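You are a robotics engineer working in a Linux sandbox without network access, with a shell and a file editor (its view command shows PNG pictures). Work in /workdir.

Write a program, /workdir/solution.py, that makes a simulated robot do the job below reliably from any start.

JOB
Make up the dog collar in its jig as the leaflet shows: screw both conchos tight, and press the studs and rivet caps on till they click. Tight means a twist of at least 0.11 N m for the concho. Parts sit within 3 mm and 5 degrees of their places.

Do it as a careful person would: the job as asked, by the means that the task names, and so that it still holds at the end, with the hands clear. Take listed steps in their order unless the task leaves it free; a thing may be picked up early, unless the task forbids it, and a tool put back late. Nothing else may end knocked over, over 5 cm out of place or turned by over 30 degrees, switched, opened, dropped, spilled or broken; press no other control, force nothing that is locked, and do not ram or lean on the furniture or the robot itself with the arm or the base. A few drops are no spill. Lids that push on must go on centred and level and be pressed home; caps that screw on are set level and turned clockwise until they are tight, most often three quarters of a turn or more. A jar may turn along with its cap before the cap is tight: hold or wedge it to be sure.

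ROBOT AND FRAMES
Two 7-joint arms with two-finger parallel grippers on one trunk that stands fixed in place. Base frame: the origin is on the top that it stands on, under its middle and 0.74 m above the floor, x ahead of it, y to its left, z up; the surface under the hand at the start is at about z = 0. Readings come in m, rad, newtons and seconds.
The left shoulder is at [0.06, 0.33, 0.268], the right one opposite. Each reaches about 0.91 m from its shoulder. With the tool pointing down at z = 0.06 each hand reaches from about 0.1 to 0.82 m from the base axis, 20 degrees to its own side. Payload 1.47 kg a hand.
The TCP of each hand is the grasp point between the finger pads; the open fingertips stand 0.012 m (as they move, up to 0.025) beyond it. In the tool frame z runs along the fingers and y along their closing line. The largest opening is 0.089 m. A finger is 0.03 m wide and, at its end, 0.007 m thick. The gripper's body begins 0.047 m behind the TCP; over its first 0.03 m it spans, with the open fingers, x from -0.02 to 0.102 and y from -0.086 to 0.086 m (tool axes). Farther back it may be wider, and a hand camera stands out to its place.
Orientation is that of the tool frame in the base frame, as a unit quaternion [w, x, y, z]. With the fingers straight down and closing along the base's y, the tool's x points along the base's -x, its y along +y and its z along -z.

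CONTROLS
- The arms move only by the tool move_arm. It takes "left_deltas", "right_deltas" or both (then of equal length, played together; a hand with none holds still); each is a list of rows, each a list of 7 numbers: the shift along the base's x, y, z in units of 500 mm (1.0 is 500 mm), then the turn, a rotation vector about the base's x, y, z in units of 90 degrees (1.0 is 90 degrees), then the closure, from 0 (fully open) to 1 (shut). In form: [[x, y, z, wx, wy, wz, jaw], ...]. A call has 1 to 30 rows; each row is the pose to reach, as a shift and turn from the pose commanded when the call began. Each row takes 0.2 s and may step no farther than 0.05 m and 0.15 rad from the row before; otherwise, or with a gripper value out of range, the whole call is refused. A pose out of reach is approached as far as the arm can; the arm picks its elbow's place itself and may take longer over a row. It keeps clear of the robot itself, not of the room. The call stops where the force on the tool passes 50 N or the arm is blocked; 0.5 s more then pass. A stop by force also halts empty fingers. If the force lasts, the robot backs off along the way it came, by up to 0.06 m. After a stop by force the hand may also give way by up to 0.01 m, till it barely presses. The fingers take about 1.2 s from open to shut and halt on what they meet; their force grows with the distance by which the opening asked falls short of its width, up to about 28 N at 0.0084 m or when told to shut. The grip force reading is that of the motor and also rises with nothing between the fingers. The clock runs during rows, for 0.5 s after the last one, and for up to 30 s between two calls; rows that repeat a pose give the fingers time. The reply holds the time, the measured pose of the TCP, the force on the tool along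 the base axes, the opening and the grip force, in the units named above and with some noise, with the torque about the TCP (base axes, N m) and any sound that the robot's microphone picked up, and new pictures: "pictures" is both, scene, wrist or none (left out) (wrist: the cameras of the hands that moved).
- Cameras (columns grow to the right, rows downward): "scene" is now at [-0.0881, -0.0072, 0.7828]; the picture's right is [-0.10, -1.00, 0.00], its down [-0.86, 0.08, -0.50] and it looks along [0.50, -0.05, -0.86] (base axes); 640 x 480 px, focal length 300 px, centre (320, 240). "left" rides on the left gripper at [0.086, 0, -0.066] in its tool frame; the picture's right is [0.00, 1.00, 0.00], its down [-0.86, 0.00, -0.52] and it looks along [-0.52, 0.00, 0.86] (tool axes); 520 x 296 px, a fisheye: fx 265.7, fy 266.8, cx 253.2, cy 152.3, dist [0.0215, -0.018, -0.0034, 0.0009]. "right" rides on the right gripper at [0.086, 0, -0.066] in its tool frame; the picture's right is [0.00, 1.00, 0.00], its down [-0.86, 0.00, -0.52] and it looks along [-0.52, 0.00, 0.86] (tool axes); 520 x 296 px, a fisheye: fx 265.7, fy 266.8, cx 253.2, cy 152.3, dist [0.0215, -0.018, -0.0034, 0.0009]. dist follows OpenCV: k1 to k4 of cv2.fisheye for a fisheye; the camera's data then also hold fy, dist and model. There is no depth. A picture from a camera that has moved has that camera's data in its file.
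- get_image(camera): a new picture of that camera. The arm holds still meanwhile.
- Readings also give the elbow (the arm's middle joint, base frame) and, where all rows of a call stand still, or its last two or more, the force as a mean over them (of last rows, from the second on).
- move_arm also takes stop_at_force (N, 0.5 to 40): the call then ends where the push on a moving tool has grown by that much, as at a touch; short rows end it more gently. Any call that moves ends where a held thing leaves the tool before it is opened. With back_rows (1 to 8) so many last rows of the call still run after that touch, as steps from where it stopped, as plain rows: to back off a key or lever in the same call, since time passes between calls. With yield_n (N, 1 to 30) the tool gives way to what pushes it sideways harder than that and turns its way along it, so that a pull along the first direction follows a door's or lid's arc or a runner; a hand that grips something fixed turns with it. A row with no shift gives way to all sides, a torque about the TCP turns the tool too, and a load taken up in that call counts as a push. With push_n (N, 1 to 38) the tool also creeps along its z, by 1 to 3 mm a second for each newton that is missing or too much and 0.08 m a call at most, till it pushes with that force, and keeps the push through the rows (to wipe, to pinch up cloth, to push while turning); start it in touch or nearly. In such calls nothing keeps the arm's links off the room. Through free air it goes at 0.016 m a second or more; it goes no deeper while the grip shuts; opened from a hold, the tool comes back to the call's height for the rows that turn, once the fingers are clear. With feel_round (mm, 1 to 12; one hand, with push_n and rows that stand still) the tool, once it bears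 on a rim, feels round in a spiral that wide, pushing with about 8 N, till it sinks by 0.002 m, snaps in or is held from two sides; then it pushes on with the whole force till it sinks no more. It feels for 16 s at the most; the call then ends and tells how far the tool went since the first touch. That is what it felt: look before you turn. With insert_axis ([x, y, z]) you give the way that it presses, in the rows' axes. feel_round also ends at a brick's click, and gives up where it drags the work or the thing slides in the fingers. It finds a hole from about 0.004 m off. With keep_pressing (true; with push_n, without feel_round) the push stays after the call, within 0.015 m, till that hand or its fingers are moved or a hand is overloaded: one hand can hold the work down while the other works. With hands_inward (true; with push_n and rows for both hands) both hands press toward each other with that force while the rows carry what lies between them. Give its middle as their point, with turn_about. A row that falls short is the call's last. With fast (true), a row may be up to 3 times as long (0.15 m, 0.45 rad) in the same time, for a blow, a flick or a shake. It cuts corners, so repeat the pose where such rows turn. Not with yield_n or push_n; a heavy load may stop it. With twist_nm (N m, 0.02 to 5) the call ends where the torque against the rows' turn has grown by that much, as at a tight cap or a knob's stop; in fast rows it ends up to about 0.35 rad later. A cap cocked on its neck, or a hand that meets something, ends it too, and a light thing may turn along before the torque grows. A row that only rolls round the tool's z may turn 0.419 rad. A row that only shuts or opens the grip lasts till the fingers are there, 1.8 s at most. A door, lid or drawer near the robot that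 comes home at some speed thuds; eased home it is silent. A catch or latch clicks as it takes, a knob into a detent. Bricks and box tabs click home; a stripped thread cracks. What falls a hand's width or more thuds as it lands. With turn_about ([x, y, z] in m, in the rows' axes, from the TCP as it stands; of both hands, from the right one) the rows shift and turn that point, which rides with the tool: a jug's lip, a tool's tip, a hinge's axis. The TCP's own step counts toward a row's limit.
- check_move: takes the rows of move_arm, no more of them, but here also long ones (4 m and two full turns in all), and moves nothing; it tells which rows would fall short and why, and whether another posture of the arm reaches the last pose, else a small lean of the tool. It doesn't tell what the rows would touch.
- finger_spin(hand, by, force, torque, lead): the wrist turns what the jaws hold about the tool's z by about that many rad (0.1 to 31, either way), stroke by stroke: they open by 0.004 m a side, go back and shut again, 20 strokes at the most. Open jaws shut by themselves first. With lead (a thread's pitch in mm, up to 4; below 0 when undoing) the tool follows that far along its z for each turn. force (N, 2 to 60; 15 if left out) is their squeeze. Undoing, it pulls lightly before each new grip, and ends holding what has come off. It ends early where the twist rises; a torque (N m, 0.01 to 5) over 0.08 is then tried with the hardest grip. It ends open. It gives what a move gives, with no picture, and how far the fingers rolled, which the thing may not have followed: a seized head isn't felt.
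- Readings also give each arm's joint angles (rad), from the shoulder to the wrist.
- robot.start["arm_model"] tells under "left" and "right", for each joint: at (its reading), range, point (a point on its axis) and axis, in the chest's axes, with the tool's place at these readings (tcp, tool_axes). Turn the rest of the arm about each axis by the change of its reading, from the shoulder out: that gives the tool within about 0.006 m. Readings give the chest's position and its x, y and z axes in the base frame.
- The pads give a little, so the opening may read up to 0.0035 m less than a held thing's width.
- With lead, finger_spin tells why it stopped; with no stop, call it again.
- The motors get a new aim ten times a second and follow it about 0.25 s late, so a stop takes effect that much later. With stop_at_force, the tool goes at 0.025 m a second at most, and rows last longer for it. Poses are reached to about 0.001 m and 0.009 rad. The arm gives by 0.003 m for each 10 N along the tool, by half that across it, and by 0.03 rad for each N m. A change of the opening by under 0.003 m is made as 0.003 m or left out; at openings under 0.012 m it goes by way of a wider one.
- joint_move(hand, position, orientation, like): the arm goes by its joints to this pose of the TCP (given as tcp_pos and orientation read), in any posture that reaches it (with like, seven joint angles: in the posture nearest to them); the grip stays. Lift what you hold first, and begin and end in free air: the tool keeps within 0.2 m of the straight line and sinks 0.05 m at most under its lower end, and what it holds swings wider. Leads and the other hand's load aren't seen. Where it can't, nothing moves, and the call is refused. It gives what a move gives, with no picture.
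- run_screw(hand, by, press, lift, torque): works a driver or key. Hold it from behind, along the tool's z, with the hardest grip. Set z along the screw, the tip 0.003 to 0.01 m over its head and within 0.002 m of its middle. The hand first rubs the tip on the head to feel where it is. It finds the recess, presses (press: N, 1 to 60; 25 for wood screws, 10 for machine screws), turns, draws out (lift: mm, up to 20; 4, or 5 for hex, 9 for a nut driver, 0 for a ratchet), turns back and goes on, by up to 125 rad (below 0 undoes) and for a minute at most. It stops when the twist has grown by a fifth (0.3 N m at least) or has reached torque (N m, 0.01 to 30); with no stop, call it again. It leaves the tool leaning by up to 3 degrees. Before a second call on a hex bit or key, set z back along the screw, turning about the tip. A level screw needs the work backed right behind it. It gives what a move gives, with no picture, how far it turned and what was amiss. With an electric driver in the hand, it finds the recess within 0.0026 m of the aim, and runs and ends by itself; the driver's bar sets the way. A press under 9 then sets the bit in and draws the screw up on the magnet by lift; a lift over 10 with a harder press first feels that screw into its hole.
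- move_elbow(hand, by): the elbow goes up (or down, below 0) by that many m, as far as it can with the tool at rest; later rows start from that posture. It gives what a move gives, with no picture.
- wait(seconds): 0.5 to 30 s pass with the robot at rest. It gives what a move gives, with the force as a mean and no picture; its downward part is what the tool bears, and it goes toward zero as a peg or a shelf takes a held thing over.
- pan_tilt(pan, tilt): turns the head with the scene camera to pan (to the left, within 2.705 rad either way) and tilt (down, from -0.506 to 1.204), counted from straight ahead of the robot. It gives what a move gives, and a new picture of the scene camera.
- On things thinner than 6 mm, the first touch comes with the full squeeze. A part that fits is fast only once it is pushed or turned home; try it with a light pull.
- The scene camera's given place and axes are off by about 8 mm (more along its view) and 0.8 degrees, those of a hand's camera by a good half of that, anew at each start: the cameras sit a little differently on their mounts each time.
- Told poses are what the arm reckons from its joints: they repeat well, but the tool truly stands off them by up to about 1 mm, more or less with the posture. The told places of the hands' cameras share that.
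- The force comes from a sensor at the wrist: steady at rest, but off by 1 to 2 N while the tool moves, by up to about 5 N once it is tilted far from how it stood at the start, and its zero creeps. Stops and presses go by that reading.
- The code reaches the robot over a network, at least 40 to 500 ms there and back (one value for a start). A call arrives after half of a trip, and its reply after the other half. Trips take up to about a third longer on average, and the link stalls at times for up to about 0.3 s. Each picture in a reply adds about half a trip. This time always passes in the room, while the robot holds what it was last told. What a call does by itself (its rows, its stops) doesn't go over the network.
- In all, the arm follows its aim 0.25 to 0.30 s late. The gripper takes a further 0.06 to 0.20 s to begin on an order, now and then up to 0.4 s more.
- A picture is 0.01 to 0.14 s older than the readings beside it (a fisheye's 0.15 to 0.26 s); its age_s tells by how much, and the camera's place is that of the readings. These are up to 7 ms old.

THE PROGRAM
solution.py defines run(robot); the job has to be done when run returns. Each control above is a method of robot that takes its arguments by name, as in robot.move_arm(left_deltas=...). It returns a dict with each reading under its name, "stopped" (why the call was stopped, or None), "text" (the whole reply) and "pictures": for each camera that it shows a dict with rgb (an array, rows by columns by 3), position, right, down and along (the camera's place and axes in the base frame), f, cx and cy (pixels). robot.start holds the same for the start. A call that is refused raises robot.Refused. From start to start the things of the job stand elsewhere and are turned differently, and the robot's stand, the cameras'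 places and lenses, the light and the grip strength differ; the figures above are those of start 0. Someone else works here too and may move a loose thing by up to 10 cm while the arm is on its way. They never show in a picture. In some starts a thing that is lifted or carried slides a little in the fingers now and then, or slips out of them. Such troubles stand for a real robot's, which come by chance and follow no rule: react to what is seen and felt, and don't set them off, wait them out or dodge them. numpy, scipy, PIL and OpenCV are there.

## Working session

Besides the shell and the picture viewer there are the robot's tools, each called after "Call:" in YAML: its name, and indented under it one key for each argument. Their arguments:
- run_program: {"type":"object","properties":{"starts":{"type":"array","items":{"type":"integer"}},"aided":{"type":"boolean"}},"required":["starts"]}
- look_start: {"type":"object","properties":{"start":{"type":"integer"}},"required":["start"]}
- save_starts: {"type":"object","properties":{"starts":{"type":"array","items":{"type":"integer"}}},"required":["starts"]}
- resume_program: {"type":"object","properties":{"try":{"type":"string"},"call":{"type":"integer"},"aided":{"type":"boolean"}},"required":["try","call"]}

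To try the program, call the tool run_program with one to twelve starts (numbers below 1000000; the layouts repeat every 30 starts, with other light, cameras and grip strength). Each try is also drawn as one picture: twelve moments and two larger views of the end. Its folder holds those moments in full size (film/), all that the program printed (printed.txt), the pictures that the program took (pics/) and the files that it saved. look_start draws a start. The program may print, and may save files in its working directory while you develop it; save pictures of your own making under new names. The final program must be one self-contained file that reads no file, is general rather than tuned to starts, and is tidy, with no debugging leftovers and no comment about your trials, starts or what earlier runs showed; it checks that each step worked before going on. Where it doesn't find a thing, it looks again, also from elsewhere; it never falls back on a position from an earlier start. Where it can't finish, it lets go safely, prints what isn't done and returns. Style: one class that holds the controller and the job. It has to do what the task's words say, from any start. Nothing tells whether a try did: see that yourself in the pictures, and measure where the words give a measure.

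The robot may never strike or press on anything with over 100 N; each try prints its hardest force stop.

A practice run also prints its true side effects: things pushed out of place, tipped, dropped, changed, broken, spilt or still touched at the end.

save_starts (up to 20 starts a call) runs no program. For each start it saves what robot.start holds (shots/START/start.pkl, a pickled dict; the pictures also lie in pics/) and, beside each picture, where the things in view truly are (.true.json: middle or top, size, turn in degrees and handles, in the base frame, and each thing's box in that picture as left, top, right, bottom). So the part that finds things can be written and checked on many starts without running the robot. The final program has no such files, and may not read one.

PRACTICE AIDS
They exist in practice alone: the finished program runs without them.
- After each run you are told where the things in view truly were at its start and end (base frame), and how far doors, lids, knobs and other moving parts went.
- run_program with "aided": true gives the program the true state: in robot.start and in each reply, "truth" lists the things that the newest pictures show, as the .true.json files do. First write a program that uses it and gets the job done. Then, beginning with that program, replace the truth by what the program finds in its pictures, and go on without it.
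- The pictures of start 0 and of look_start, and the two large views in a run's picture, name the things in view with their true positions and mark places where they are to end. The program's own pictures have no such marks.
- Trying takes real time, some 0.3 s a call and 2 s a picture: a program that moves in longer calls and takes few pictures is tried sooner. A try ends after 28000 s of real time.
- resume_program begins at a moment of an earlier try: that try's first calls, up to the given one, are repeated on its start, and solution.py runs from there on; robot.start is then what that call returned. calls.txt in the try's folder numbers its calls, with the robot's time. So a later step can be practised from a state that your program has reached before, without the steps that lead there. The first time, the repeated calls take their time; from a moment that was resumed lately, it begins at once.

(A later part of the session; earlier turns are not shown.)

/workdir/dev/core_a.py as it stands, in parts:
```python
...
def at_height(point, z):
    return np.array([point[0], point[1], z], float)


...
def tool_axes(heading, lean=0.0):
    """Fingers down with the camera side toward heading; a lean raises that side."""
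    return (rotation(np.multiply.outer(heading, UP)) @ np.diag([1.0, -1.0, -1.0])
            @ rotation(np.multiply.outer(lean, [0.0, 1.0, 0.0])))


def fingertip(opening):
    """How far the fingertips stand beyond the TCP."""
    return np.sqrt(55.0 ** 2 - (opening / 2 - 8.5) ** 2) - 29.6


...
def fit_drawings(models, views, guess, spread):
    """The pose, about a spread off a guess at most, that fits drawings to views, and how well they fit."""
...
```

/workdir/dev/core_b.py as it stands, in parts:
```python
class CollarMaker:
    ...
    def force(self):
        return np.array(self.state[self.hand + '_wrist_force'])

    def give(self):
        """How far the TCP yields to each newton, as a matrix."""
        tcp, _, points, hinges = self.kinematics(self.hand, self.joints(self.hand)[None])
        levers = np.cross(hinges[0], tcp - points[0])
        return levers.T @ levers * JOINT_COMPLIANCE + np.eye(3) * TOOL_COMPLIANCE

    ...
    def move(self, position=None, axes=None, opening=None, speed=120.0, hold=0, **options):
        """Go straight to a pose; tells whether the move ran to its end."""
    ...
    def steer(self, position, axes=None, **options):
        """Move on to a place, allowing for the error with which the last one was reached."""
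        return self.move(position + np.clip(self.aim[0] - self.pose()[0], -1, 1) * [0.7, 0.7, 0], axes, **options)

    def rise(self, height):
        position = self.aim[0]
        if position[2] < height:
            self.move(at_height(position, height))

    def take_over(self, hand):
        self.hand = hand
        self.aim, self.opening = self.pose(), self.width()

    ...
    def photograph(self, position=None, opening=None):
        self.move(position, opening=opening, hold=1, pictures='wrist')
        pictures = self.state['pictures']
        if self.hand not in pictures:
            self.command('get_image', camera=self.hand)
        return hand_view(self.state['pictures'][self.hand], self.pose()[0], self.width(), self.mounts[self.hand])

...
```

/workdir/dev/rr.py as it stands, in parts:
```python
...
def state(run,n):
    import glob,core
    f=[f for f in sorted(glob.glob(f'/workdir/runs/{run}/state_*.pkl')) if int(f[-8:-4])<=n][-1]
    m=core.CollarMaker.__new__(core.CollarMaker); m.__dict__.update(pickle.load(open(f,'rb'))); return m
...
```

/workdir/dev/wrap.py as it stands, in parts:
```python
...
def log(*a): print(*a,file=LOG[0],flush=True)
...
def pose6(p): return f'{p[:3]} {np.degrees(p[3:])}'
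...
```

```bash
cd /workdir; sed -n 720,1007p dev/core_b.py; cat dev/wrap.py
```

```text
        floor = part.centre[2] - extent(part.kind, axis, -UP)
        depth = np.minimum(depth, (point[:, 2] - floor - 1 - 15 * np.abs(np.sin(lean)) - offset * np.sin(lean))
                           / np.cos(lean))
        pad = np.c_[offset, 0 * offset, fingertip(width) - depth]
        positions = point - (axes @ pad[..., None])[..., 0]
        held = np.where(by_ends[:, None], axis @ axes, unit(axis @ axes * [1, 0, 1]))
        centres = pad - held * band[:, None]
        line = pad[:, None] + held[:, None] * np.linspace(-0.5, 0.5, 7)[:, None] * (shoulder - bottom)
        inset = np.minimum(15 - np.abs(line[..., 0]), fingertip(width)[:, None] - line[..., 2])
        hold = np.clip(inset / 4, 0, 1).mean(1)
        opening = np.where(by_ends, width, 2 * np.maximum(near - band * (closing @ axis), far + band * (closing @ axis)))
        opening = opening + margin
        prisms = self.obstacles(part)
        gap = np.minimum(hand_gap(positions, axes, opening, prisms), hand_gap(positions, axes, width, prisms))
        cost = (8 * (1 - hold) + 3 * np.maximum(4.5 - gap, 0) + 0.4 * (9 - margin) + 2 * np.abs(lean)
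                + np.where(by_ends, 6 + 12 * abs(axis[2]), 14 * skew) + 0.05 * np.abs(offset))
        cost[(gap < 1.2) | (hold < 0.25)] = np.inf
        staged = 8 + landing(part.kind, centres[:, None], held[:, None], width[:, None], LEANS)[1].min(1)
        targets, target_axes, hindrance = self.post_poses(post, [0, 0, fingertip(2 * radius) + bottom + 1], 2 * radius)
        delivery = {hand: np.min(hindrance + 2 * self.postures(hand, targets, target_axes)[1]) for hand in HANDS}
        staged += min(*delivery.values(), 20)
        direct = {hand: upright & (lean == 0) & (np.abs(offset) < 10) & (delivery[hand] < staged) for hand in HANDS}
        costs = {hand: cost + np.where(direct[hand], delivery[hand], staged) for hand in HANDS}
        hand, best, posture = self.choose(positions, axes, costs)
        grip = SimpleNamespace(thing=part, width=width[best], margin=margin[best], opening=opening[best],
                               centre=centres[best], axis=held[best], load=centres[[best]], direct=direct[hand][best],
                               offset=positions[best] - part.centre, axes=axes[best])
        return hand, posture, grip

    def take_part(self, part, post):
        hand, posture, grip = self.plan_part(part, post)
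        self.travel(hand, part.centre + grip.offset + 45 * UP, grip.axes, posture)
        view = self.photograph(opening=FULL_OPENING)
        pose = np.r_[part.centre, part.axis]
        pose = climb(lambda poses: part_match(part.kind, [view], poses, 0.5)[0] - 2 * apart(poses, pose) ** 2,
                     pose, [0.7, 0.7, 0, 0, 0, 0], 6, 50)
        if part_match(part.kind, [view], pose[None], 0.5)[1][0] < 0.25:
            raise RuntimeError(f'the {part.kind} has been moved')
        position = pose[:3] + grip.offset
        self.move(position + 35 * UP, opening=grip.opening, hold=5)
        self.close_on(position, grip.axes, grip.width)
        grip.centre = grip.centre + (position - self.pose()[0]) @ grip.axes * [1, 0, 1]
        self.grip = grip
        self.move(position + 40 * UP, speed=80)

    def nudge(self, part):
        """Draw a part that defies the fingers into the open, with a shut fingertip on its top."""
        prisms = self.obstacles(part)
        surface = skin(part, 0, 1)
        top = surface[surface[:, 2] > surface[:, 2].max() - 0.3].mean(0)
        heading, bearing, x, y = lattice(*[np.arange(16) * np.pi / 8] * 2, [-10, 0, 10], [-3, 0, 3]).T
        axes, ways = tool_axes(heading), tilted(np.pi / 2, bearing)
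        starts = top + (axes @ np.c_[x, y, 0 * x - fingertip(0)][..., None])[..., 0]
        gap = np.min([hand_gap(starts + length * ways - 0.7 * UP, axes, 0, prisms) for length in (0, 12, 24)], 0)
        higher = prisms[prisms[:, 6] > surface[:, 2].min() + 2]
        room = sum(np.minimum(clearance((at_height(top, 0) + length * ways)[:, None], 0, higher), 25)
                   for length in (5, 15, 25))
        cost = (0.3 * (75 - room) + 4 * np.abs(ways @ part.axis) + 0.2 * np.sum((starts - top) * ways, 1)
                + np.maximum(4 - gap, 0) + 0.02 * apart(top + 30 * ways, self.board))
        hand, best, posture = self.choose(starts, axes, dict.fromkeys(HANDS, np.where(gap > 1.2, cost, np.inf)))
        self.travel(hand, starts[best] + 35 * UP, axes[best], posture)
        self.move(starts[best] + 25 * UP, opening=0, hold=7)
        self.move(starts[best] + 7 * UP, hold=1)
        self.steer(starts[best] - 3 * UP, speed=8, stop_at_force=3)
        self.move(self.aim[0] - self.give() @ (2.5 * UP), hold=1)
        self.move(self.aim[0] + 24 * ways[best], speed=10, hold=2, stop_at_force=8)
        self.move(self.aim[0] + 40 * UP, speed=50)
        part.centre = part.centre + 10 * ways[best]

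    def set_down(self):
        """Put the held turned part on a free spot of the board, as nearly upright as it gets."""
        grip, prisms = self.grip, self.obstacles()
        spots = placed(lattice(np.arange(-25, 96, 12), np.arange(-200, 201, 16), [BOARD_TOP]), self.board)
        room = clearance(spots[:, None], 0, prisms[prisms[:, 6] > spots[0, 2] + 2])
        roomy = np.argsort(0.01 * apart(spots, self.aim[0]) - np.minimum(room, 32) + 0.02 * np.abs(spots[:, 1]))[:40]
        heights, badness = landing(grip.thing.kind, grip.centre, grip.axis, grip.width, LEANS)
        spot, lean, heading = lattice(roomy, np.argsort(badness)[:6], np.arange(24) * np.pi / 12).T
        spot, lean = spot.astype(int), lean.astype(int)
        axes = tool_axes(heading, LEANS[lean])
        positions = (spots[spot] - axes @ grip.centre) * [1, 1, 0] + np.outer(spots[spot, 2] + heights[lean], UP)
        gap = hand_gap(positions, axes, grip.width + 12, prisms[np.abs(prisms[:, 6] - spots[0, 2]) > 1])
        cost = (badness[lean] + 0.25 * np.maximum(32 - room[spot], 0) + 0.5 * np.maximum(10 - gap, 0)
                + 0.003 * apart(positions, self.aim[0]))
        cost[(gap < 4) | (room[spot] < 16)] = np.inf
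        hand, best, posture = self.choose(positions, axes, {self.hand: cost})
        self.travel(hand, positions[best] + 35 * UP, axes[best], posture)
        self.move(positions[best] + 7 * UP, hold=1)
        error = np.clip(self.aim[0] - self.pose()[0], -1, 1)
        self.move(positions[best] + error, speed=10, hold=1, stop_at_force=8)
        grip.margin = 12
        self.let_go()
        self.move(positions[best] + 45 * UP, speed=80)

    def put_on(self, post):
        """Carry the held upright part to its post and slip it on."""
        grip, kind = self.grip, post.kind
        positions, axes, cost = self.post_poses(post, grip.centre, grip.width)
        hand, best, posture = self.choose(positions, axes, {self.hand: cost})
        axes, half = axes[best], -PROFILES[kind][0][0]
        hover = positions[best] + 26 * UP
        self.travel(hand, hover, axes, posture)
        for _ in range(2):
            view = self.photograph(hover)
            self.register([view])
            tip = placed(post.place, self.board)
            grip.centre = at_height(grip.centre, self.gauge(tip + half * UP - axes @ grip.centre) - tip[2] - half)

            def poses(changes):
                return np.c_[view.tcp + (grip.centre + changes * [1, 0, 0]) @ view.tool.T,
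                             -tilted(changes[:, 1], 0) @ view.tool.T]

            change = climb(lambda changes: part_match(kind, [view], poses(changes), 0.5)[0]
                           - 2 * changes[:, 0] ** 2 - 100 * changes[:, 1] ** 2, np.zeros(3), [1, 0.05, 0], 6, 50)
            grip.centre = grip.centre + change * [1, 0, 0]
            touch = tip + half * UP - axes @ grip.centre
            depth = tip[2] - post.seat - 0.5
            if self.feel_onto(touch - depth * UP, axes, touch[2] + 2, touch[2] - 1.5):
                post.axis = self.pose()[0] + axes @ grip.centre
                post.covered = True
                self.parts = [part for part in self.parts if part is not grip.thing]
                self.let_go()
                return
        raise RuntimeError(f'the {kind} does not go onto its post')

    def gauge(self, expected):
        """The TCP's height at which the held part, which may have slid, meets the post's tip beside its bore."""
        aside = expected + 4.7 * self.aim[1][:, 1]
        self.move(aside + 9 * UP)
        if self.steer(aside - 2 * UP, speed=8, stop_at_force=3):
            raise RuntimeError('the post is not to be felt')
        height = self.pose()[0][2]
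        self.move(at_height(self.aim[0], height + 2.5), hold=1)
        return height

    def press(self, post):
        """Press a stud or cap down with a shut fingertip until it clicks.

        The arm yields sideways under an upright load and would tilt the part, so each step allows for that.
        """
        def tip():
            position, axes = self.pose()
            return position + fingertip(0) * axes[:, 2]

        top = at_height(post.axis, post.seat - 2 * PROFILES[post.kind][0][0] + fingertip(0))
        self.move(top + 16 * UP)
        top += 3.5 * self.aim[1][:, 1]
        self.move(top + 9 * UP, opening=0, hold=6)
        idle = self.force()
        post.covered = not self.steer(top - 3 * UP, speed=10, stop_at_force=4)
        touch = tip()
        for push in (5, 9, 13, 17, 21, 25, 29, 33, 37, 39, 0) * post.covered:
            if not (self.clicked and push):
                excess = self.force() - idle - push * UP
                self.move(self.aim[0] + self.give() @ excess + at_height(touch - tip(), 0), speed=15, hold=2)
        self.move(at_height(self.aim[0], top[2] + 30))
        return self.clicked

    def screw(self, post):
        """Turn a concho down until it takes the twist asked for."""
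        middle = at_height(post.axis, post.seat + 4.5 + fingertip(25))
        tight = False
        for _ in range(5):
            self.move(middle + 3 * UP, opening=34, hold=3)
            self.steer(middle, speed=20, hold=1, stop_at_force=7)
            self.move(opening=0)
            post.covered = abs(self.width() - 25) < 3
            if post.covered:
                self.command('finger_spin', hand=self.hand, by=14, force=20, torque=TIGHT, lead=0.5)
                self.take_over(self.hand)
                tight = 'torque asked for' in self.state['text']
            if tight or not post.covered:
                break
        self.move(opening=max(self.width(), 34), hold=4)
        self.move(self.aim[0] + 40 * UP)
        return tight

    def return_to(self, post):
        """Bring the open fingers back over a part that stands on its post."""
        self.register(self.look_at(placed(post.place, self.board), 2))
        post.axis = placed(post.place, self.board)
        positions, axes, cost = self.post_poses(post, [0, 0, fingertip(25)], 25)
        hand, best, posture = self.choose(positions + 30 * UP, axes, dict.fromkeys(HANDS, cost))
        self.travel(hand, positions[best] + 30 * UP, axes[best], posture)
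        self.move(opening=34, hold=4)

    def failures(self, part):
        """How often the taking of a part has failed where this one lies."""
        return sum(apart(part.centre, place) < 10 for place in self.troubles)

    def next_part(self, kind):
        """The part of a kind that promises the least trouble.

        If none is known, the bench is searched anew, and then faint likenesses are followed up too.
        """
        views = []
        for across, least in ((None, None), (30, 0.17), (130, 0.11)):
            if across:
                views += [view for hand in HANDS for view in self.sweep(hand, across)]
                self.take_stock(views, placed([50, 0, 0], self.board), (280, 480), least)
            parts = [part for part in self.parts if part.kind == kind]
            if parts:
                return min(parts, key=lambda part: 250 * self.failures(part) + 200 * (part.axis[2] < 0.9)
                           + 3000 * max(0.3 - part.quality, 0) + apart(part.centre, self.aim[0]))
        raise RuntimeError(f'no {kind} is to be seen')

    def fasten(self, post):
        """One go at a post's stud, cap or concho; tells whether it is fast."""
        if post.covered:
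            self.return_to(post)
        else:
            part = self.next_part(post.kind)
            self.troubles.append(part.centre)
            part = self.examine(part)
            if self.failures(part) % 3 == 0 < self.failures(part):
                self.nudge(part)
                return False
            self.take_part(part, post)
            self.troubles.pop()
            if not self.grip.direct:
                self.set_down()
                return False
            self.put_on(post)
        post.done = self.screw(post) if post.kind == 'concho' else self.press(post)
        if not post.covered:
            self.take_stock(self.look_at(post.axis, 3, height=110), post.axis, (90, 90))
        if not post.done:
            raise RuntimeError(f'the {post.name} is not fast')
        return True

    # The job

    def recover(self):
        """Put down whatever is held and lift the hand clear."""
        if self.grip and hasattr(self.grip.thing, 'kind'):
            self.rise(90)
            self.set_down()
        elif self.grip:
            self.rise(70)
            self.rest_flat()
        if self.hand:
            self.rise(85)

    def persist(self, step, *things, goes=10):
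        """Repeat a step until it reports success."""
        self.setbacks = 0
        for _ in range(goes):
            if self.state['time'] > TIME_ALLOWED:
                break
            try:
                if self.grip:
                    self.recover()
                if step(*things):
                    return True
            except self.faults as setback:
                print(f'Setback: {setback}.')
                self.setbacks += 1
                try:
                    self.recover()
                except self.faults as further:
                    print(f'Setback: {further}.')
        return False

    def work(self):
        """The steps in the leaflet's order; a step whose footing is missing is left out."""
        if not (self.persist(self.survey, goes=3) and self.persist(self.lay, self.strap)):
            return
        for post in sorted(self.posts, key=lambda post: post.letter):
            under = [flat for flat in self.flats[1:] if post.letter != 'D' and apart(flat.seat, post.place) < 30]
            if all(flat.done or self.persist(self.lay, flat) for flat in under):
                self.persist(self.fasten, post, goes=20)

    def run(self):
        self.work()
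        try:
            if self.grip:
                self.move(at_height(self.aim[0], 30), speed=25, stop_at_force=5)
                self.let_go()
            if self.hand:
                self.rise(100)
                self.park()
        except self.faults as setback:
            print(f'Setback: {setback}.')
        missing = [thing.name for thing in self.flats + self.posts if not thing.done]
        print('Not done: ' + ', '.join(missing) + '.' if missing else 'The collar is made up.')


def run(robot):
    CollarMaker(robot).run()
"""dev only: runs core with a recorder, a log and saved states"""
import sys,os,pickle,time,traceback,shutil,json
import numpy as np, core
from core import *
np.set_printoptions(precision=1,suppress=True,linewidth=220)
KIND={'rivet cap':'cap','concho':'concho','cone stud':'stud'}
LOG=[None]; BAD=[0]
def log(*a): print(*a,file=LOG[0],flush=True)
class Rec:
    def __init__(s,r,n=0):
        s._r=r; s.start=r.start; s.Refused=r.Refused; s.f=open('rec.pkl','wb'); s.n=n; s.truth=r.start.get('truth') or []; s.last=r.start; s.forces=[]
        s.dump('start',{},r.start)
    def dump(s,name,kw,o):
        o=dict(o)
        if 'pictures' in o: o['pictures']={c:{k:v for k,v in p.items() if k!='rgb'} for c,p in o['pictures'].items()}
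        pickle.dump((s.n,name,kw,o),s.f); s.f.flush()
    def __getattr__(s,name):
        fn=getattr(s._r,name)
        def call(**kw):
            s.n+=1
            try: o=fn(**kw)
            except s.Refused as e:
                s.dump(name,kw,{'refused':str(e)}); log('   REFUSED',s.n,name,e); raise
            if name=='check_move': s.n-=1; return o
            if o.get('truth') and o.get('pictures'): s.truth=o['truth']
            s.last=o; s.dump(name,kw,o); s.forces.append(o[('left' if 'left_deltas' in kw else 'right')+'_wrist_force'])
            odd=[l for l in o['text'].split('\n') if not l.startswith(('time','left_','right_','left joints','right joints','chest','head','truth','picture'))]
            if odd and ((o['stopped'] and 'as much as' not in o['text']) or ('heard' in o['text'] and 'heard: snap' not in o['text']) or 'reach' in o['text'] or name=='finger_spin'):
                h=kw.get('hand') or ('left' if 'left_deltas' in kw else 'right')
                log('   .',s.n,name,np.array(o[h+'_tcp_pos'])*1000,o[h+'_wrist_force'],' | '.join(odd)[:230])
            return o
        return call
def show(x):
    if hasattr(x,'axis') and hasattr(x,'centre') and hasattr(x,'kind'):
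        return f'<{x.kind} {x.centre} tilt {np.degrees(np.arccos(np.clip(x.axis[2],-1,1))):.0f} az {np.degrees(np.arctan2(x.axis[1],x.axis[0])):.0f} q {getattr(x,"quality",0):.2f} d {getattr(x,"doubt",0):.2f}>'
    return getattr(x,'name','')
def pose6(p): return f'{p[:3]} {np.degrees(p[3:])}'
class Dev(CollarMaker):
    resumed=False
    def truth_of(s,thing):
        T=s.robot.truth
        if hasattr(thing,'kind'): c=thing.centre; T=[t for t in T if t['name'] in KIND]
        else: c=thing.pose[:3]; T=[t for t in T if thing.name in t['name']]
        if not T: return ''
        t=min(T,key=lambda t:apart(np.array(t['centre'])*1000,c))
        return f"TRUE {KIND.get(t['name'],'')} {np.array(t['centre'])*1000} tilt {t['tilt']} yaw {t['yaw']} err {c-np.array(t['centre'])*1000}"
    def persist(s,step,*things,goes=10):
        if s.resumed and (not things or things[0].done): return True
        if things and CFG.get('only') and things[0].name not in CFG['only']: return True
        def st(*a):
            with open(f'state_{s.robot.n:04d}.pkl','wb') as f: pickle.dump({k:v for k,v in s.__dict__.items() if k not in('robot','state','faults')},f)
            log(f'== {s.robot.n} t={s.state["time"]:.0f} cpu={time.process_time():.0f}',step.__name__,*map(show,a))
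            if s.state['time']>CFG.get('time',2600) or BAD[0]>CFG.get('bad',10): log('!! DEV ABORT'); print('DEV ABORT'); raise SystemExit
            try: return step(*a)
            except s.faults as e:
                BAD[0]+='another grip' not in str(e)
                if 'no hand' in str(e) and CFG.get('drop'):
                    s.stuck=getattr(s,'stuck',0)+1
                    if s.stuck%2==0: log('!! DEV SKIP'); return True
                log('!! SETBACK',s.robot.n,*[f.name for f in traceback.extract_tb(e.__traceback__)][1:],e); raise
        r=super().persist(st,*things,goes=goes+CFG.get('drop',0))
        if not r: log('!! GAVE UP',*map(show,things))
        if things and things[0].name==CFG.get('until'): raise SystemExit
        return r
    def survey(s):
        r=super().survey(); log(' board',pose6(s.board),'leaflet',pose6(s.leaflet),'mounts',*[np.r_[m[:3],np.degrees(m[3:])] for m in s.mounts.values()])
        for p in s.parts+s.spools: log('  ',show(p))
        return r
    def examine(s,part):
        p=super().examine(part); log(' examined',s.robot.n,show(p),s.truth_of(p)); return p
    def find_flat(s,f):
        try: return super().find_flat(f)
        finally: log(' found',s.robot.n,f.name,pose6(f.pose),s.truth_of(f))
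    def register(s,v):
        b=s.board.copy(); super().register(v); log(' register',s.robot.n,pose6(s.board),'change',pose6(s.board-b))
    def take_flat(s,f):
        super().take_flat(f); g=s.grip; log(' holds',f.name,g.centre,f'w {g.width:.0f} sink',g.sink,'margin',g.margin,'direct',g.direct,np.round(g.frame[:,2],2).tolist())
    def seat_flat(s,f):
        k=s.__dict__.setdefault('drops',{}); key=f.name+str(f.seat[1]); k[key]=k.get(key,0)+1
        g=s.grip
        if k[key]<=CFG.get('drop',0) and (f is not s.strap or k[key]<=CFG.get('strap',0)):
            rnd=np.random.default_rng([k[key],len(k),int(s.board[0]*100)]); p,a=s.aim; share=max(rnd.uniform(-0.2,1),0)
            seat=s.on_board(f.seat)+g.turn*np.eye(6)[3]; A=frame(seat)@g.frame.T; P=at_height(seat[:3]-A@g.centre,p[2])+frame(s.board)@[45*(f is s.strap),0,0]
            mid=p+share*(P-p); mid[2]=max(mid[2],(45+f.thickness*UP-A@g.centre)[2]); A=rotation(share*Rotation.from_matrix(A@a.T).as_rotvec())@a
            s.move(mid,A); s.grip=None; s.move(mid+np.r_[rnd.normal(0,9,2),0],rotation(rnd.normal(0,0.05,3)*[f is not s.strap,1,0])@A,opening=g.width+14,hold=1); s.grip=g; s.let_go(); BAD[0]-=1
            raise RuntimeError('DEV DROP')
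        super().seat_flat(f)
    def close_on(s,p,a,w,**k):
        try: super().close_on(p,a,w,**k)
        finally: log(' closed',s.robot.n,s.hand,'aim',p,'at',s.pose()[0],'x',np.round(a[:,0],2).tolist(),f'width {s.width():.1f} for {w:.1f}')
    def feel_onto(s,p,a,above,entered):
        n=s.robot.n; r=super().feel_onto(p,a,above,entered); log(' felt',s.robot.n,r,'calls',s.robot.n-n,'aim',p,'at',s.pose()[0],f'entered<{entered:.1f}','grip',s.grip and s.grip.centre); return r
    def gauge(s,e):
        h=super().gauge(e); log(' gauged',s.robot.n,f'{h-e[2]:.1f}'); return h
    def nudge(s,p):
        log(' NUDGE',s.robot.n,show(p)); super().nudge(p); log(' nudged',s.robot.n,s.pose()[0],show(p))
    def let_go(s):
        g=s.grip; p,a=s.pose(); super().let_go(); log(' let go',s.robot.n,'at',p,f'lean {np.degrees(np.arcsin(a[2,0])):.0f}',show(g.thing),'F',s.state[s.hand+'_wrist_force'])
    def take_part(s,part,post):
        super().take_part(part,post); g=s.grip; log(' holds',g.centre,np.round(g.axis,2).tolist(),'direct',g.direct,f'margin {g.margin}')
    def press(s,post):
        c=s.clicked; s.robot.forces=[]; r=super().press(post); log(' pressed',s.robot.n,r,'covered',post.covered,'early'*c,*[np.array(f) for f in s.robot.forces if f[2]>3]); return r
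CFG=json.load(open('/workdir/dev/cfg.json'))
def spy(name):
    f=getattr(core,name)
    def g(*a,**k):
        r=f(*a,**k); 
        if name=='fit_fallen': log(f'    fallen q {r[1]:.2f}',pose6(r[0]),'from',pose6(a[2]))
        if name=='fit_drawings' and sys._getframe(1).f_code.co_name not in('<genexpr>','fit_fallen'): log('    fit',*[m.tone for m in a[0]],len(a[1]),f'q {r[1]:.2f}','moved',pose6(r[0]-a[2]))
        if name=='fit_mount': log(f'    mount q {r[2]:.2f}',pose6(r[1]))
        return r
    setattr(core,name,g)
def run(robot):
    LOG[0]=open('log.txt','w'); shutil.copy('/workdir/dev/core.py','core_used.txt'); spy('fit_drawings'); spy('fit_mount'); spy('fit_fallen')
    if CFG.get('state'):
        m=Dev.__new__(Dev); m.__dict__.update(pickle.load(open(CFG['state'],'rb'))); m.__dict__.setdefault('barred',[]); m.robot=Rec(robot,int(CFG['state'][-8:-4])); m.state=robot.start; m.resumed=True; m.faults=(RuntimeError,robot.Refused)
    else: m=Dev(Rec(robot))
    try: exec(open(CFG['exp']).read(),dict(globals(),m=m)) if CFG.get('exp') else m.run()
    except SystemExit: pass
    except Exception: log(traceback.format_exc()); print(traceback.format_exc()[-600:])
    log('END',m.robot.n,m.state['time'],time.process_time())
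```

```bash
cd /workdir; ls runs | tail -8; cat dev/rr.py; dev/py rr.py 026_start120 166-173 | cut -c1-330; echo; dev/py rr.py 026_start139 92-97 | cut -c1-330
```

```text
025_start120
025_start124
025_start127
025_start139
026_start120
026_start124
026_start127
026_start139
"""dev: read records"""
import pickle,sys,numpy as np,cv2
np.set_printoptions(precision=1,suppress=True,linewidth=200)
def load(run):
    out={}
    with open(f'/workdir/runs/{run}/rec.pkl','rb') as f:
        while True:
            try: n,name,kw,o=pickle.load(f); out[n]=(name,kw,o)
            except EOFError: return out
def hand_of(kw): return kw.get('hand') or ('left' if 'left_deltas' in kw else 'right')
def line(n,name,kw,o):
    h=hand_of(kw)
    if 'refused' in o: return f'{n} {name} REFUSED'
    rows=kw.get(h+'_deltas'); opt={k:v for k,v in kw.items() if k not in(h+'_deltas','hand','position','orientation','like')}
    d=f'{len(rows)}r{np.array(rows[-1][:3])*500}' if rows else ''
    odd=[l[:70] for l in o['text'].split('\n') if not l.startswith(('time','left','right','chest','head','truth','picture'))]
    return f"{n} {o['time']:.1f} {h[0]} {name[:5]} {d} {opt or ''} p{np.array(o[h+'_tcp_pos'])*1000} F{np.array(o[h+'_wrist_force'])} w{o[h+'_width']*1000:.1f} g{o[h+'_gripper_force']} {' | '.join(odd)}".replace('  ',' ').replace('[ ','[')
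if __name__=='__main__':
    R=load(sys.argv[1])
    for r in sys.argv[2:]:
        a,b=map(int,r.split('-'))
        for n in range(a,b+1):
            if n in R: print(line(n,*R[n]))
        print()
def with_pics(run):
    import glob,os
    R=load(run); fs=sorted(glob.glob(f'/workdir/runs/{run}/pics/*.png'),key=lambda f:int(os.path.basename(f).split('_')[0]))
    fs=[f for f in fs if not os.path.basename(f).startswith('000_')]
    ns=[(n,c) for n in sorted(R)[1:] for c in R[n][2].get('pictures',{})]
    fs=fs[len(fs)-len(ns):]
    for (n,c),f in zip(ns,fs):
        assert c in os.path.basename(f); R[n][2]['pictures'][c]['file']=f
    return R
def state(run,n):
    import glob,core
    f=[f for f in sorted(glob.glob(f'/workdir/runs/{run}/state_*.pkl')) if int(f[-8:-4])<=n][-1]
    m=core.CollarMaker.__new__(core.CollarMaker); m.__dict__.update(pickle.load(open(f,'rb'))); return m
def view(R,n,m):
    import core
    o=R[n][2]; (h,p),=o['pictures'].items(); p=dict(p,rgb=cv2.imread(p['file'])[...,::-1])
    v=core.make_view(p) if h=='scene' else core.hand_view(p,np.array(o[h+'_tcp_pos'])*1000,o[h+'_width']*1000,m.mounts[h])
    v.n=n; v.hand=h; v.truth=o.get('truth'); return v
166 342.2 r joint  p[268. -96.4 82.7] F[0.2 -0.3 0. ] w88.8 g0.1 
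167 343.2 r move_ 2r[0. 0. 0.] {'pictures': 'wrist'} p[268. -96.6 82.7] F[0.2 -0.3 0. ] w88.8 g0.0 
168 345.0 r move_ 5r[-0.3  0.4 -10. ] p[267.1 -96.2 72.8] F[0.1 -0.1 0. ] w31.2 g0.0 
169 346.2 r move_ 3r[0.  0. -22.] p[267.4 -96.3 50.8] F[0.3 0.3 -0.3] w31.2 g0.1 
170 348.0 r move_ 6r[-0.  0.1 -14.2] {'stop_at_force': 7} p[267.3 -96.  36.9] F[0. -0.1 0.6] w31.2 g0.2 
171 349.6 r move_ 1r[0. 0. 0.] p[268. -95.6 38.2] F[-0.7 0.3 5.2] w0.0 g21.7 
172 351.6 r move_ 3r[0. 0. 0.] p[267.9 -95.6 38.3] F[-0.2 0.2 -0.3] w30.0 g0.1 
173 352.8 r move_ 3r[0.  0. 48.6] p[267. -95.9 85.5] F[0.1 0.2 -0.4] w30.0 g0.1 


92 228.2 r move_ 5r[-0.1  0.3 -10. ] p[255. 103.5 64.9] F[0.3 -0.3 0.1] w82.2 g0.0 
93 229.6 r move_ 3r[0.  0. -22.] p[255. 103.  42.9] F[0.3 -0.3 0.1] w82.2 g0.1 
94 231.6 r move_ 6r[-0.1  0.3 -14.2] {'stop_at_force': 7} p[255. 103.7 29. ] F[0.6 -0.3 0.2] w82.2 g0.1 
95 234.4 r move_ 1r[0. 0. 0.] p[257.4 101.9 38.9] F[-1.1 -14.  22.7] w5.9 g28.0 
96 237.3 r move_ 3r[0. 0. 0.] p[257.4 101.9 39. ] F[0.2 0. 0. ] w80.0 g0.1 
97 238.8 r move_ 3r[0. 0. 56.] p[254.5 103.9 85.2] F[0.7 0.1 -0.1] w80.0 g0.0 
```

```bash
cd /workdir; for s in runs/026_*; do echo "#### $s"; grep -E "closed|found|SETBACK|holds" $s/log.txt | cut -c1-200 | head -24; done
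```

```text
#### runs/026_start120
 closed 54 right aim [362.5 -54.6  44.3] at [363.3 -54.7  44.6] x [0.0, -1.0, 0.0] width 32.9 for 33.0
 holds strap [-0.1  0.  19.1] w 33 sink 2.5 margin 9.0 direct True [0.0, 0.0, -1.0]
 closed 73 right aim [288.3  20.2  36.4] at [288.6  20.3  36.6] x [1.0, 0.01, 0.0] width 72.0 for 72.6
 holds plate [-0.3  0.  13.6] w 73 sink 2.5 margin 9.0 direct True [0.0, 0.0, -1.0]
!! SETBACK 78 lay seat_flat DEV DROP
 found 89 plate [240.7 -31.2  16.2] [ 0.7  0.2 18.8] TRUE  [241. -31.  16.] tilt 15 yaw -89.0 err [-0.3 -0.2  0.2]
 closed 95 right aim [249.1 -31.2  30.8] at [249.1 -30.7  30.9] x [1.0, 0.02, -0.0] width 72.0 for 72.6
 holds plate [-8.3  0.  14.7] w 73 sink 1.2 margin 9.0 direct True [0.32, 0.0, -0.95]
!! SETBACK 100 lay seat_flat DEV DROP
 found 111 plate [240.7 -34.7  16.2] [ 0.5 -0.1 18.4] TRUE  [241. -35.  16.] tilt 15 yaw -89.0 err [-0.3  0.3  0.2]
 closed 117 right aim [249.1 -34.4  30.9] at [249.1 -34.1  30.8] x [1.0, 0.02, -0.0] width 72.0 for 72.6
 holds plate [-8.4  0.  14.6] w 73 sink 1.2 margin 9.0 direct True [0.32, -0.0, -0.95]
!! SETBACK 122 lay seat_flat DEV DROP
 found 133 plate [241.5 -45.6  16.3] [-0.   0.2 17.3] TRUE  [242. -46.  16.] tilt 15 yaw -90.0 err [-0.5  0.4  0.3]
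 closed 139 right aim [249.8 -45.5  31. ] at [250.1 -45.4  30.7] x [1.0, 0.0, 0.0] width 72.0 for 72.6
 holds plate [-8.7  0.  14.4] w 73 sink 1.2 margin 9.0 direct True [0.3, 0.0, -0.95]
!! SETBACK 144 lay seat_flat DEV DROP
 found 165 plate [267.6 -96.5  14. ] [3.3 0.  0. ] TRUE  [268. -97.  13.] tilt 0 yaw -87.0 err [-0.4  0.5  1. ]
 closed 172 right aim [267.4 -96.2  37.6] at [267.9 -95.6  38.3] x [-0.06, 1.0, 0.0] width 30.0 for 22.0
!! SETBACK 172 lay take_flat take_flat close_on close_on the fingers did not close on the part as planned
 found 183 plate [266.7 -96.2  14. ] [4. 0. 0.] TRUE  [267. -96.  13.] tilt 0 yaw -86.0 err [-0.3 -0.2  1. ]
 closed 190 right aim [266.7 -96.6  37.6] at [267.5 -96.1  38.3] x [0.07, -1.0, 0.0] width 30.0 for 22.0
!! SETBACK 190 lay take_flat take_flat close_on close_on the fingers did not close on the part as planned
 found 201 plate [267.4 -96.2  14. ] [3.9 0.  0. ] TRUE  [268. -96.  13.] tilt 0 yaw -86.0 err [-0.6 -0.2  1. ]
#### runs/026_start124
 closed 54 right aim [412.5  -4.   44.3] at [412.8  -3.5  44.2] x [0.0, -1.0, 0.0] width 32.8 for 33.0
 holds strap [ 0.5  0.  18.7] w 33 sink 2.5 margin 9.0 direct True [0.0, 0.0, -1.0]
 closed 73 right aim [338.3  70.5  36.4] at [338.3  69.7  36.8] x [1.0, 0.0, 0.0] width 72.0 for 72.6
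 holds plate [ 0.  -0.  13.8] w 73 sink 2.5 margin 9.0 direct True [0.0, 0.0, -1.0]
!! SETBACK 78 lay seat_flat DEV DROP
 found 89 plate [330.4  64.9  22.1] [-0.6 -0.6 -1.7] TRUE  [330.  65.  22.] tilt 0 yaw -91.0 err [ 0.4 -0.1  0.1]
 closed 95 right aim [330.   65.3  35.4] at [330.2  65.7  35.5] x [1.0, -0.01, 0.03] width 72.0 for 72.6
 holds plate [-0.2  0.  13.4] w 73 sink 2.5 margin 9.0 direct True [0.0, 0.0, -1.0]
!! SETBACK 100 lay seat_flat DEV DROP
 found 111 plate [300.3  39.3  14. ] [-0.8  0.   0. ] TRUE  [300.  39.  13.] tilt 0 yaw -91.0 err [0.3 0.3 1. ]
 closed 118 right aim [309.   37.5  30.2] at [311.2  49.   39.3] x [-1.0, 0.01, 0.0] width 80.0 for 72.6
!! SETBACK 118 lay take_flat take_flat close_on close_on the fingers did not close on the part as planned
 found 129 plate [300.2  34.5  14. ] [-0.5  0.   0. ] TRUE  [300.  34.  13.] tilt 0 yaw -90.0 err [0.2 0.5 1. ]
 closed 136 right aim [309.8  33.   30.2] at [311.1  42.6  36.7] x [1.0, -0.01, 0.0] width 80.5 for 72.6
!! SETBACK 136 lay take_flat take_flat close_on close_on the fingers did not close on the part as planned
 found 147 plate [310.1  96.5  14. ] [-1.6  0.   0. ] TRUE  [310.  96.  13.] tilt 0 yaw -92.0 err [0.1 0.5 1. ]
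 closed 154 right aim [310.4  96.5  30.2] at [313.   86.3  38.9] x [1.0, -0.03, 0.0] width 80.0 for 72.6
!! SETBACK 154 lay take_flat take_flat close_on close_on the fingers did not close on the part as planned
 found 165 plate [310.1  97.2  14. ] [-1.6  0.   0. ] TRUE  [310.  97.  13.] tilt 0 yaw -92.0 err [0.1 0.2 1. ]
 closed 172 right aim [309.8  97.2  30.2] at [312.4  86.4  39.2] x [-1.0, 0.02, 0.0] width 80.5 for 72.6
!! SETBACK 172 lay take_flat take_flat close_on close_on the fingers did not close on the part as planned
 found 183 plate [310.4  97.4  14. ] [-1.4  0.   0. ] TRUE  [310.  97.  13.] tilt 0 yaw -91.0 err [0.4 0.4 1. ]
 closed 190 right aim [310.5  99.2  30.2] at [312.5  89.3  39.2] x [-1.0, 0.03, 0.0] width 80.0 for 72.6
!! SETBACK 190 lay take_flat take_flat close_on close_on the fingers did not close on the part as planned
#### runs/026_start127
 closed 55 right aim [ 363.1 -105.4   44.3] at [ 363.1 -105.5   44.5] x [-0.0, -1.0, 0.0] width 32.7 for 33.0
 holds strap [-0.1  0.  19. ] w 33 sink 2.5 margin 9.0 direct True [0.0, 0.0, -1.0]
 closed 74 right aim [288.5 -30.5  36.4] at [289.1 -30.1  36.3] x [1.0, 0.01, 0.0] width 71.9 for 72.6
 holds plate [-0.6  0.  13.3] w 73 sink 2.5 margin 9.0 direct True [0.0, 0.0, -1.0]
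!! SETBACK 79 lay seat_flat DEV DROP
 found 90 plate [243.3 -92.4  16. ] [ 1.8  0.1 17.5] TRUE  [243. -92.  16.] tilt 14 yaw -88.0 err [ 0.3 -0.4 -0. ]
!! SETBACK 92 lay take_flat take_flat the plate has been moved
 found 103 plate [ 319.  -111.7   14. ] [-2.  0.  0.] TRUE  [ 319. -111.   13.] tilt 0 yaw -92.0 err [-0.  -0.7  1. ]
 closed 110 right aim [ 318.7 -111.2   30.2] at [ 322.2 -108.9   38.5] x [-1.0, 0.04, 0.0] width 79.9 for 72.6
!! SETBACK 110 lay take_flat take_flat close_on close_on the fingers did not close on the part as planned
 found 121 plate [ 319.2 -111.7   14. ] [-2.1  0.   0. ] TRUE  [ 319. -111.   13.] tilt 0 yaw -92.0 err [ 0.2 -0.7  1. ]
 closed 128 right aim [ 319.  -111.3   30.2] at [ 322.  -109.5   38.1] x [-1.0, 0.03, 0.0] width 79.9 for 72.6
!! SETBACK 128 lay take_flat take_flat close_on close_on the fingers did not close on the part as planned
 found 139 plate [ 319.3 -112.2   14. ] [-2.1  0.   0. ] TRUE  [ 319. -112.   13.] tilt 0 yaw -92.0 err [ 0.3 -0.2  1. ]
 closed 146 right aim [ 318.8 -111.5   30.2] at [ 322.2 -110.2   38.9] x [-1.0, 0.03, 0.0] width 79.9 for 72.6
!! SETBACK 146 lay take_flat take_flat close_on close_on the fingers did not close on the part as planned
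 found 157 plate [ 320.5 -114.3   14. ] [-3.  0.  0.] TRUE  [ 320. -114.   13.] tilt 0 yaw -93.0 err [ 0.5 -0.3  1. ]
 closed 164 right aim [ 320.7 -114.4   30.2] at [ 323.6 -113.    39.1] x [1.0, -0.05, 0.0] width 80.5 for 72.6
!! SETBACK 164 lay take_flat take_flat close_on close_on the fingers did not close on the part as planned
 found 175 plate [ 320.5 -113.8   14. ] [-2.9  0.   0. ] TRUE  [ 320. -114.   13.] tilt 0 yaw -93.0 err [0.5 0.2 1. ]
 closed 182 right aim [ 320.5 -113.7   37.6] at [ 321.6 -113.6   38.4] x [0.05, 1.0, 0.0] width 30.0 for 22.0
!! SETBACK 182 lay take_flat take_flat close_on close_on the fingers did not close on the part as planned
 found 193 plate [ 320.4 -113.7   14. ] [-2.9  0.   0. ] TRUE  [ 320. -114.   13.] tilt 0 yaw -93.0 err [0.4 0.3 1. ]
 closed 200 right aim [ 319.9 -113.6   30.2] at [ 322.5 -112.2   38.1] x [-1.0, 0.05, 0.0] width 81.2 for 72.6
#### runs/026_start139
 closed 54 right aim [362.6  45.6  44.3] at [362.2  46.1  44.5] x [-0.0, 1.0, 0.0] width 33.2 for 33.0
 holds strap [-0.5  0.  19. ] w 33 sink 2.5 margin 9.0 direct True [0.0, 0.0, -1.0]
 closed 73 right aim [287.5 120.4  36.4] at [287.8 120.1  36.9] x [1.0, 0.0, 0.0] width 71.9 for 72.6
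 holds plate [-0.3 -0.  13.9] w 73 sink 2.5 margin 9.0 direct True [0.0, 0.0, -1.0]
!! SETBACK 78 lay seat_flat DEV DROP
 found 89 plate [255.  103.1  14. ] [6.3 0.  0. ] TRUE  [256. 103.  13.] tilt 0 yaw -84.0 err [-1.   0.1  1. ]
 closed 96 right aim [254.9 103.4  30.2] at [257.4 101.9  39. ] x [-0.99, -0.11, 0.0] width 80.0 for 72.6
!! SETBACK 96 lay take_flat take_flat close_on close_on the fingers did not close on the part as planned
 found 107 plate [255.  103.1  14. ] [6.2 0.  0. ] TRUE  [256. 103.  13.] tilt 0 yaw -84.0 err [-1.   0.1  1. ]
 closed 114 right aim [255.  103.4  30.2] at [257.6 102.   39.1] x [-0.99, -0.11, 0.0] width 80.3 for 72.6
!! SETBACK 114 lay take_flat take_flat close_on close_on the fingers did not close on the part as planned
 found 125 plate [255.  104.1  14. ] [6. 0. 0.] TRUE  [256. 104.  13.] tilt 0 yaw -84.0 err [-1.   0.1  1. ]
 closed 132 right aim [255.4 104.6  30.2] at [258.8 102.2  38.6] x [0.99, 0.11, 0.0] width 80.9 for 72.6
!! SETBACK 132 lay take_flat take_flat close_on close_on the fingers did not close on the part as planned
 found 143 plate [254.9 104.5  14. ] [6. 0. 0.] TRUE  [256. 104.  13.] tilt 0 yaw -84.0 err [-1.1  0.5  1. ]
 closed 150 right aim [255.4 104.6  30.2] at [258.1 102.2  39.1] x [0.99, 0.1, 0.0] width 80.9 for 72.6
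!! SETBACK 150 lay take_flat take_flat close_on close_on the fingers did not close on the part as planned
 found 161 plate [255.2 104.6  14. ] [5.7 0.  0. ] TRUE  [256. 104.  13.] tilt 0 yaw -84.0 err [-0.8  0.6  1. ]
 closed 168 right aim [255.5 104.7  30.2] at [258.1 102.5  39. ] x [1.0, 0.1, 0.0] width 80.9 for 72.6
!! SETBACK 168 lay take_flat take_flat close_on close_on the fingers did not close on the part as planned
 found 179 plate [255.1 104.7  14. ] [5.7 0.  0. ] TRUE  [256. 104.  13.] tilt 0 yaw -84.0 err [-0.9  0.7  1. ]
 closed 186 right aim [255.5 104.7  30.2] at [258.4 102.6  38.4] x [1.0, 0.1, 0.0] width 80.3 for 72.6
!! SETBACK 186 lay take_flat take_flat close_on close_on the fingers did not close on the part as planned
 found 197 plate [255.  105.3  14. ] [5.7 0.  0. ] TRUE  [256. 105.  13.] tilt 0 yaw -84.0 err [-1.   0.3  1. ]
```

```bash
cd /workdir; ls runs/026_start120/ | head -30; cat dev/exp_flip.py | head -20; cat solution.py
cat > dev/exp_pinch.py <<'E'
plate=m.flats[1]
m.take_over('right'); m.grip=None
def truth():
    m.photograph()
    t=[t for t in m.robot.truth if 'plate' in t['name']]
    return t[0] if t else None
def rep(tag): log(tag,m.robot.n,m.pose()[0],m.force(),f'w {m.width():.1f} g',m.state['right_gripper_force'],m.state['stopped'])
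for name,push,short,heading,width,margin,lean in [('a',2,1.5,np.pi/2,22,6,0),('b',6,1.5,np.pi/2,22,6,0),('c',6,22,np.pi/2,22,6,0),('d',14,1.5,np.pi/2,22,6,0),('e',14,22,np.pi/2,22,6,0),('f',2,3.5,np.pi/2,22,6,0),('g',1,1.5,0,72.6,5,0),('h',6,22,np.pi/2,22,6,0.3)]:
    m.rise(85); m.move(opening=FULL_OPENING,hold=5)
    t=truth(); c=np.array(t['centre'])*1000; yaw=np.radians(t['yaw']+90)
    pose,q=fit_drawings([plate.look],[m.photograph()],np.r_[c[:2],14,yaw,0,0],plate.sway*[1,1,0,1,0,0])
    log('==',name,push,short,c,t['yaw'],t['tilt'],pose6(pose),round(q,2))
    axes=tool_axes(pose[3]+heading,lean)
    pos=at_height(pose,12)-axes@[-15 if lean else 0,0,fingertip(width+margin)]
    m.move(pos+30*UP,axes,width+margin,hold=6); m.move(pos+6*UP,hold=2)
    m.steer(pos-4*UP,speed=5,stop_at_force=2); rep(' touched')
    m.move(m.aim[0]+m.give()@(m.force()-push*UP),hold=2); rep(' pushed')
    m.move(opening=width-short,hold=6); rep(' closed')
    m.move(m.aim[0]+15*UP,speed=20,hold=2); rep(' lifted')
    m.move(opening=0,hold=4); rep(' squeezed')
    t=truth(); log('  truth',t and (t['centre'],t['tilt'],t['yaw']))
    if m.width()>10:
        m.move(m.aim[0]-20*UP,speed=10,stop_at_force=3)
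    m.move(opening=width+8,hold=6)
E
echo '{"bad":20,"time":3000,"state":"/workdir/runs/026_start120/STATE","exp":"/workdir/dev/exp_pinch.py"}' > dev/cfg.json
```

```text
calls.txt
core_used.txt
film
film.png
log.txt
pics
printed.txt
rec.pkl
solution.py
state_0000.pkl
state_0048.pkl
state_0067.pkl
state_0079.pkl
state_0101.pkl
state_0123.pkl
state_0145.pkl
state_0173.pkl
state_0191.pkl
state_0209.pkl
state_0227.pkl
state_0245.pkl
state_0263.pkl
state_0281.pkl
state_0299.pkl
state_0317.pkl
state_0335.pkl
state_0343.pkl
state_0361.pkl
state_0379.pkl
state_0397.pkl
m.overview()
def J(): return np.round(m.joints(m.hand),2).tolist()
def go(hand,P,hd):
    P=np.array(P,float); A=tool_axes(np.radians(hd))
    try:
        q=m.choose(P[None],A[None],{hand:0})[2]; t=m.state['time']; n=m.robot.n; m.travel(hand,P,A,q); log('GO',P,hd,np.round(q,2).tolist(),'->',J(),m.robot.n-n,round(m.state['time']-t,1),m.state[hand+'_wrist_force']); return True
    except m.faults as e: log('FAIL',P,hd,e)
go('right',(380,-300,100),0)
for P,hd in (((224,-440,100),30),((224,-440,100),120),((210,-259,100),90),((200,-330,100),0),((200,-330,100),180)):
    if go('right',P,hd):
        for d in ((0,0,-25),(20,0,-25),(0,20,-25),(0,0,0)):
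            r=m.move(np.add(P,d),hold=1); log('   mv',r,m.pose()[0]-np.add(P,d),J(),m.state['right_wrist_force'])
        m.robot.pan_tilt(pan=-0.6,tilt=1.1)
    go('right',(380,-300,100),0)
m.park()
go('left',(210,-259,70),0); go('left',(210,-259,70),180); go('left',(210,-259,70),90);go('left',(210,-259,70),-90); m.park()
import sys; sys.path.insert(0,'/workdir/dev')
from wrap import run
```

```bash
cd /workdir; sed -i 's/STATE/state_0173.pkl/' dev/cfg.json; cat dev/cfg.json; sed -n 170,176p runs/026_start120/calls.txt
```

```text
{"bad":20,"time":3000,"state":"/workdir/runs/026_start120/state_0173.pkl","exp":"/workdir/dev/exp_pinch.py"}
170 348.0 s move_arm
171 349.6 s move_arm
172 351.6 s move_arm
173 352.8 s move_arm
174 354.1 s joint_move
175 355.9 s move_arm
176 358.4 s joint_move
```

Call:
resume_program:
  try: "026_start120"
  call: 173
  aided: true

```text
start 120: the program ran to its end; ended at 534 s after 104 calls; force stops 0; side effects: none; picture: runs/027_start120/film.png
truly, at the start (base frame, m): tan face strap middle [0.363, -0.055, 0.024], turned -90.0 degrees; brass collar plate middle [0.288, 0.02, 0.022], turned -90.0 degrees; red rosette middle [0.288, -0.155, 0.023], turned -90.0 degrees; red rosette middle [0.288, -0.215, 0.023], turned -90.0 degrees; lead ring tab middle [0.361, 0.207, 0.036], turned -90.0 degrees; rivet cap middle [0.412, -0.116, 0.006], turned 85.0 degrees; rivet cap middle [0.32, 0.012, 0.018], turned 167.0 degrees; concho middle [0.412, 0.069, 0.007], turned -167.0 degrees; concho middle [0.393, -0.396, 0.013], turned 108.0 degrees; cone stud middle [0.365, 0.292, 0.006], turned 19.0 degrees; cone stud middle [0.321, 0.04, 0.019], turned -9.0 degrees; cone stud middle [0.317, 0.109, 0.019],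 turned 178.0 degrees; cone stud middle [0.408, -0.35, 0.007], turned 123.0 degrees; cone stud middle [0.391, -0.294, 0.019], turned 97.0 degrees; cone stud middle [0.325, -0.267, 0.019], turned -73.0 degrees; collar leaflet middle [0.565, 0.056, 0.133], turned -89.0 degrees
truly, at the end (base frame, m): tan face strap middle [0.209, -0.042, 0.018], turned -90.0 degrees; brass collar plate middle [0.266, -0.098, 0.013], turned -87.0 degrees; red rosette middle [0.286, -0.149, 0.023], turned -91.0 degrees; red rosette middle [0.288, -0.215, 0.023], turned -90.0 degrees; lead ring tab middle [0.361, 0.207, 0.036], turned -90.0 degrees; rivet cap middle [0.412, -0.116, 0.006], turned 85.0 degrees; rivet cap middle [0.32, 0.012, 0.018], turned 167.0 degrees; concho middle [0.412, 0.069, 0.007], turned -167.0 degrees; concho middle [0.393, -0.396, 0.013], turned 108.0 degrees; cone stud middle [0.365, 0.292, 0.006], turned 19.0 degrees; cone stud middle [0.321, 0.04, 0.019], turned -9.0 degrees; cone stud middle [0.317, 0.109, 0.019], turned 178.0 degrees; cone stud middle [0.408, -0.35, 0.007], turned 123.0 degrees; cone stud middle [0.391, -0.294, 0.019], turned 97.0 degrees; cone stud middle [0.325, -0.267, 0.019], turned -73.0 degrees; collar board middle [0.28, -0.055, 0.013], turned -90.0 degrees
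```

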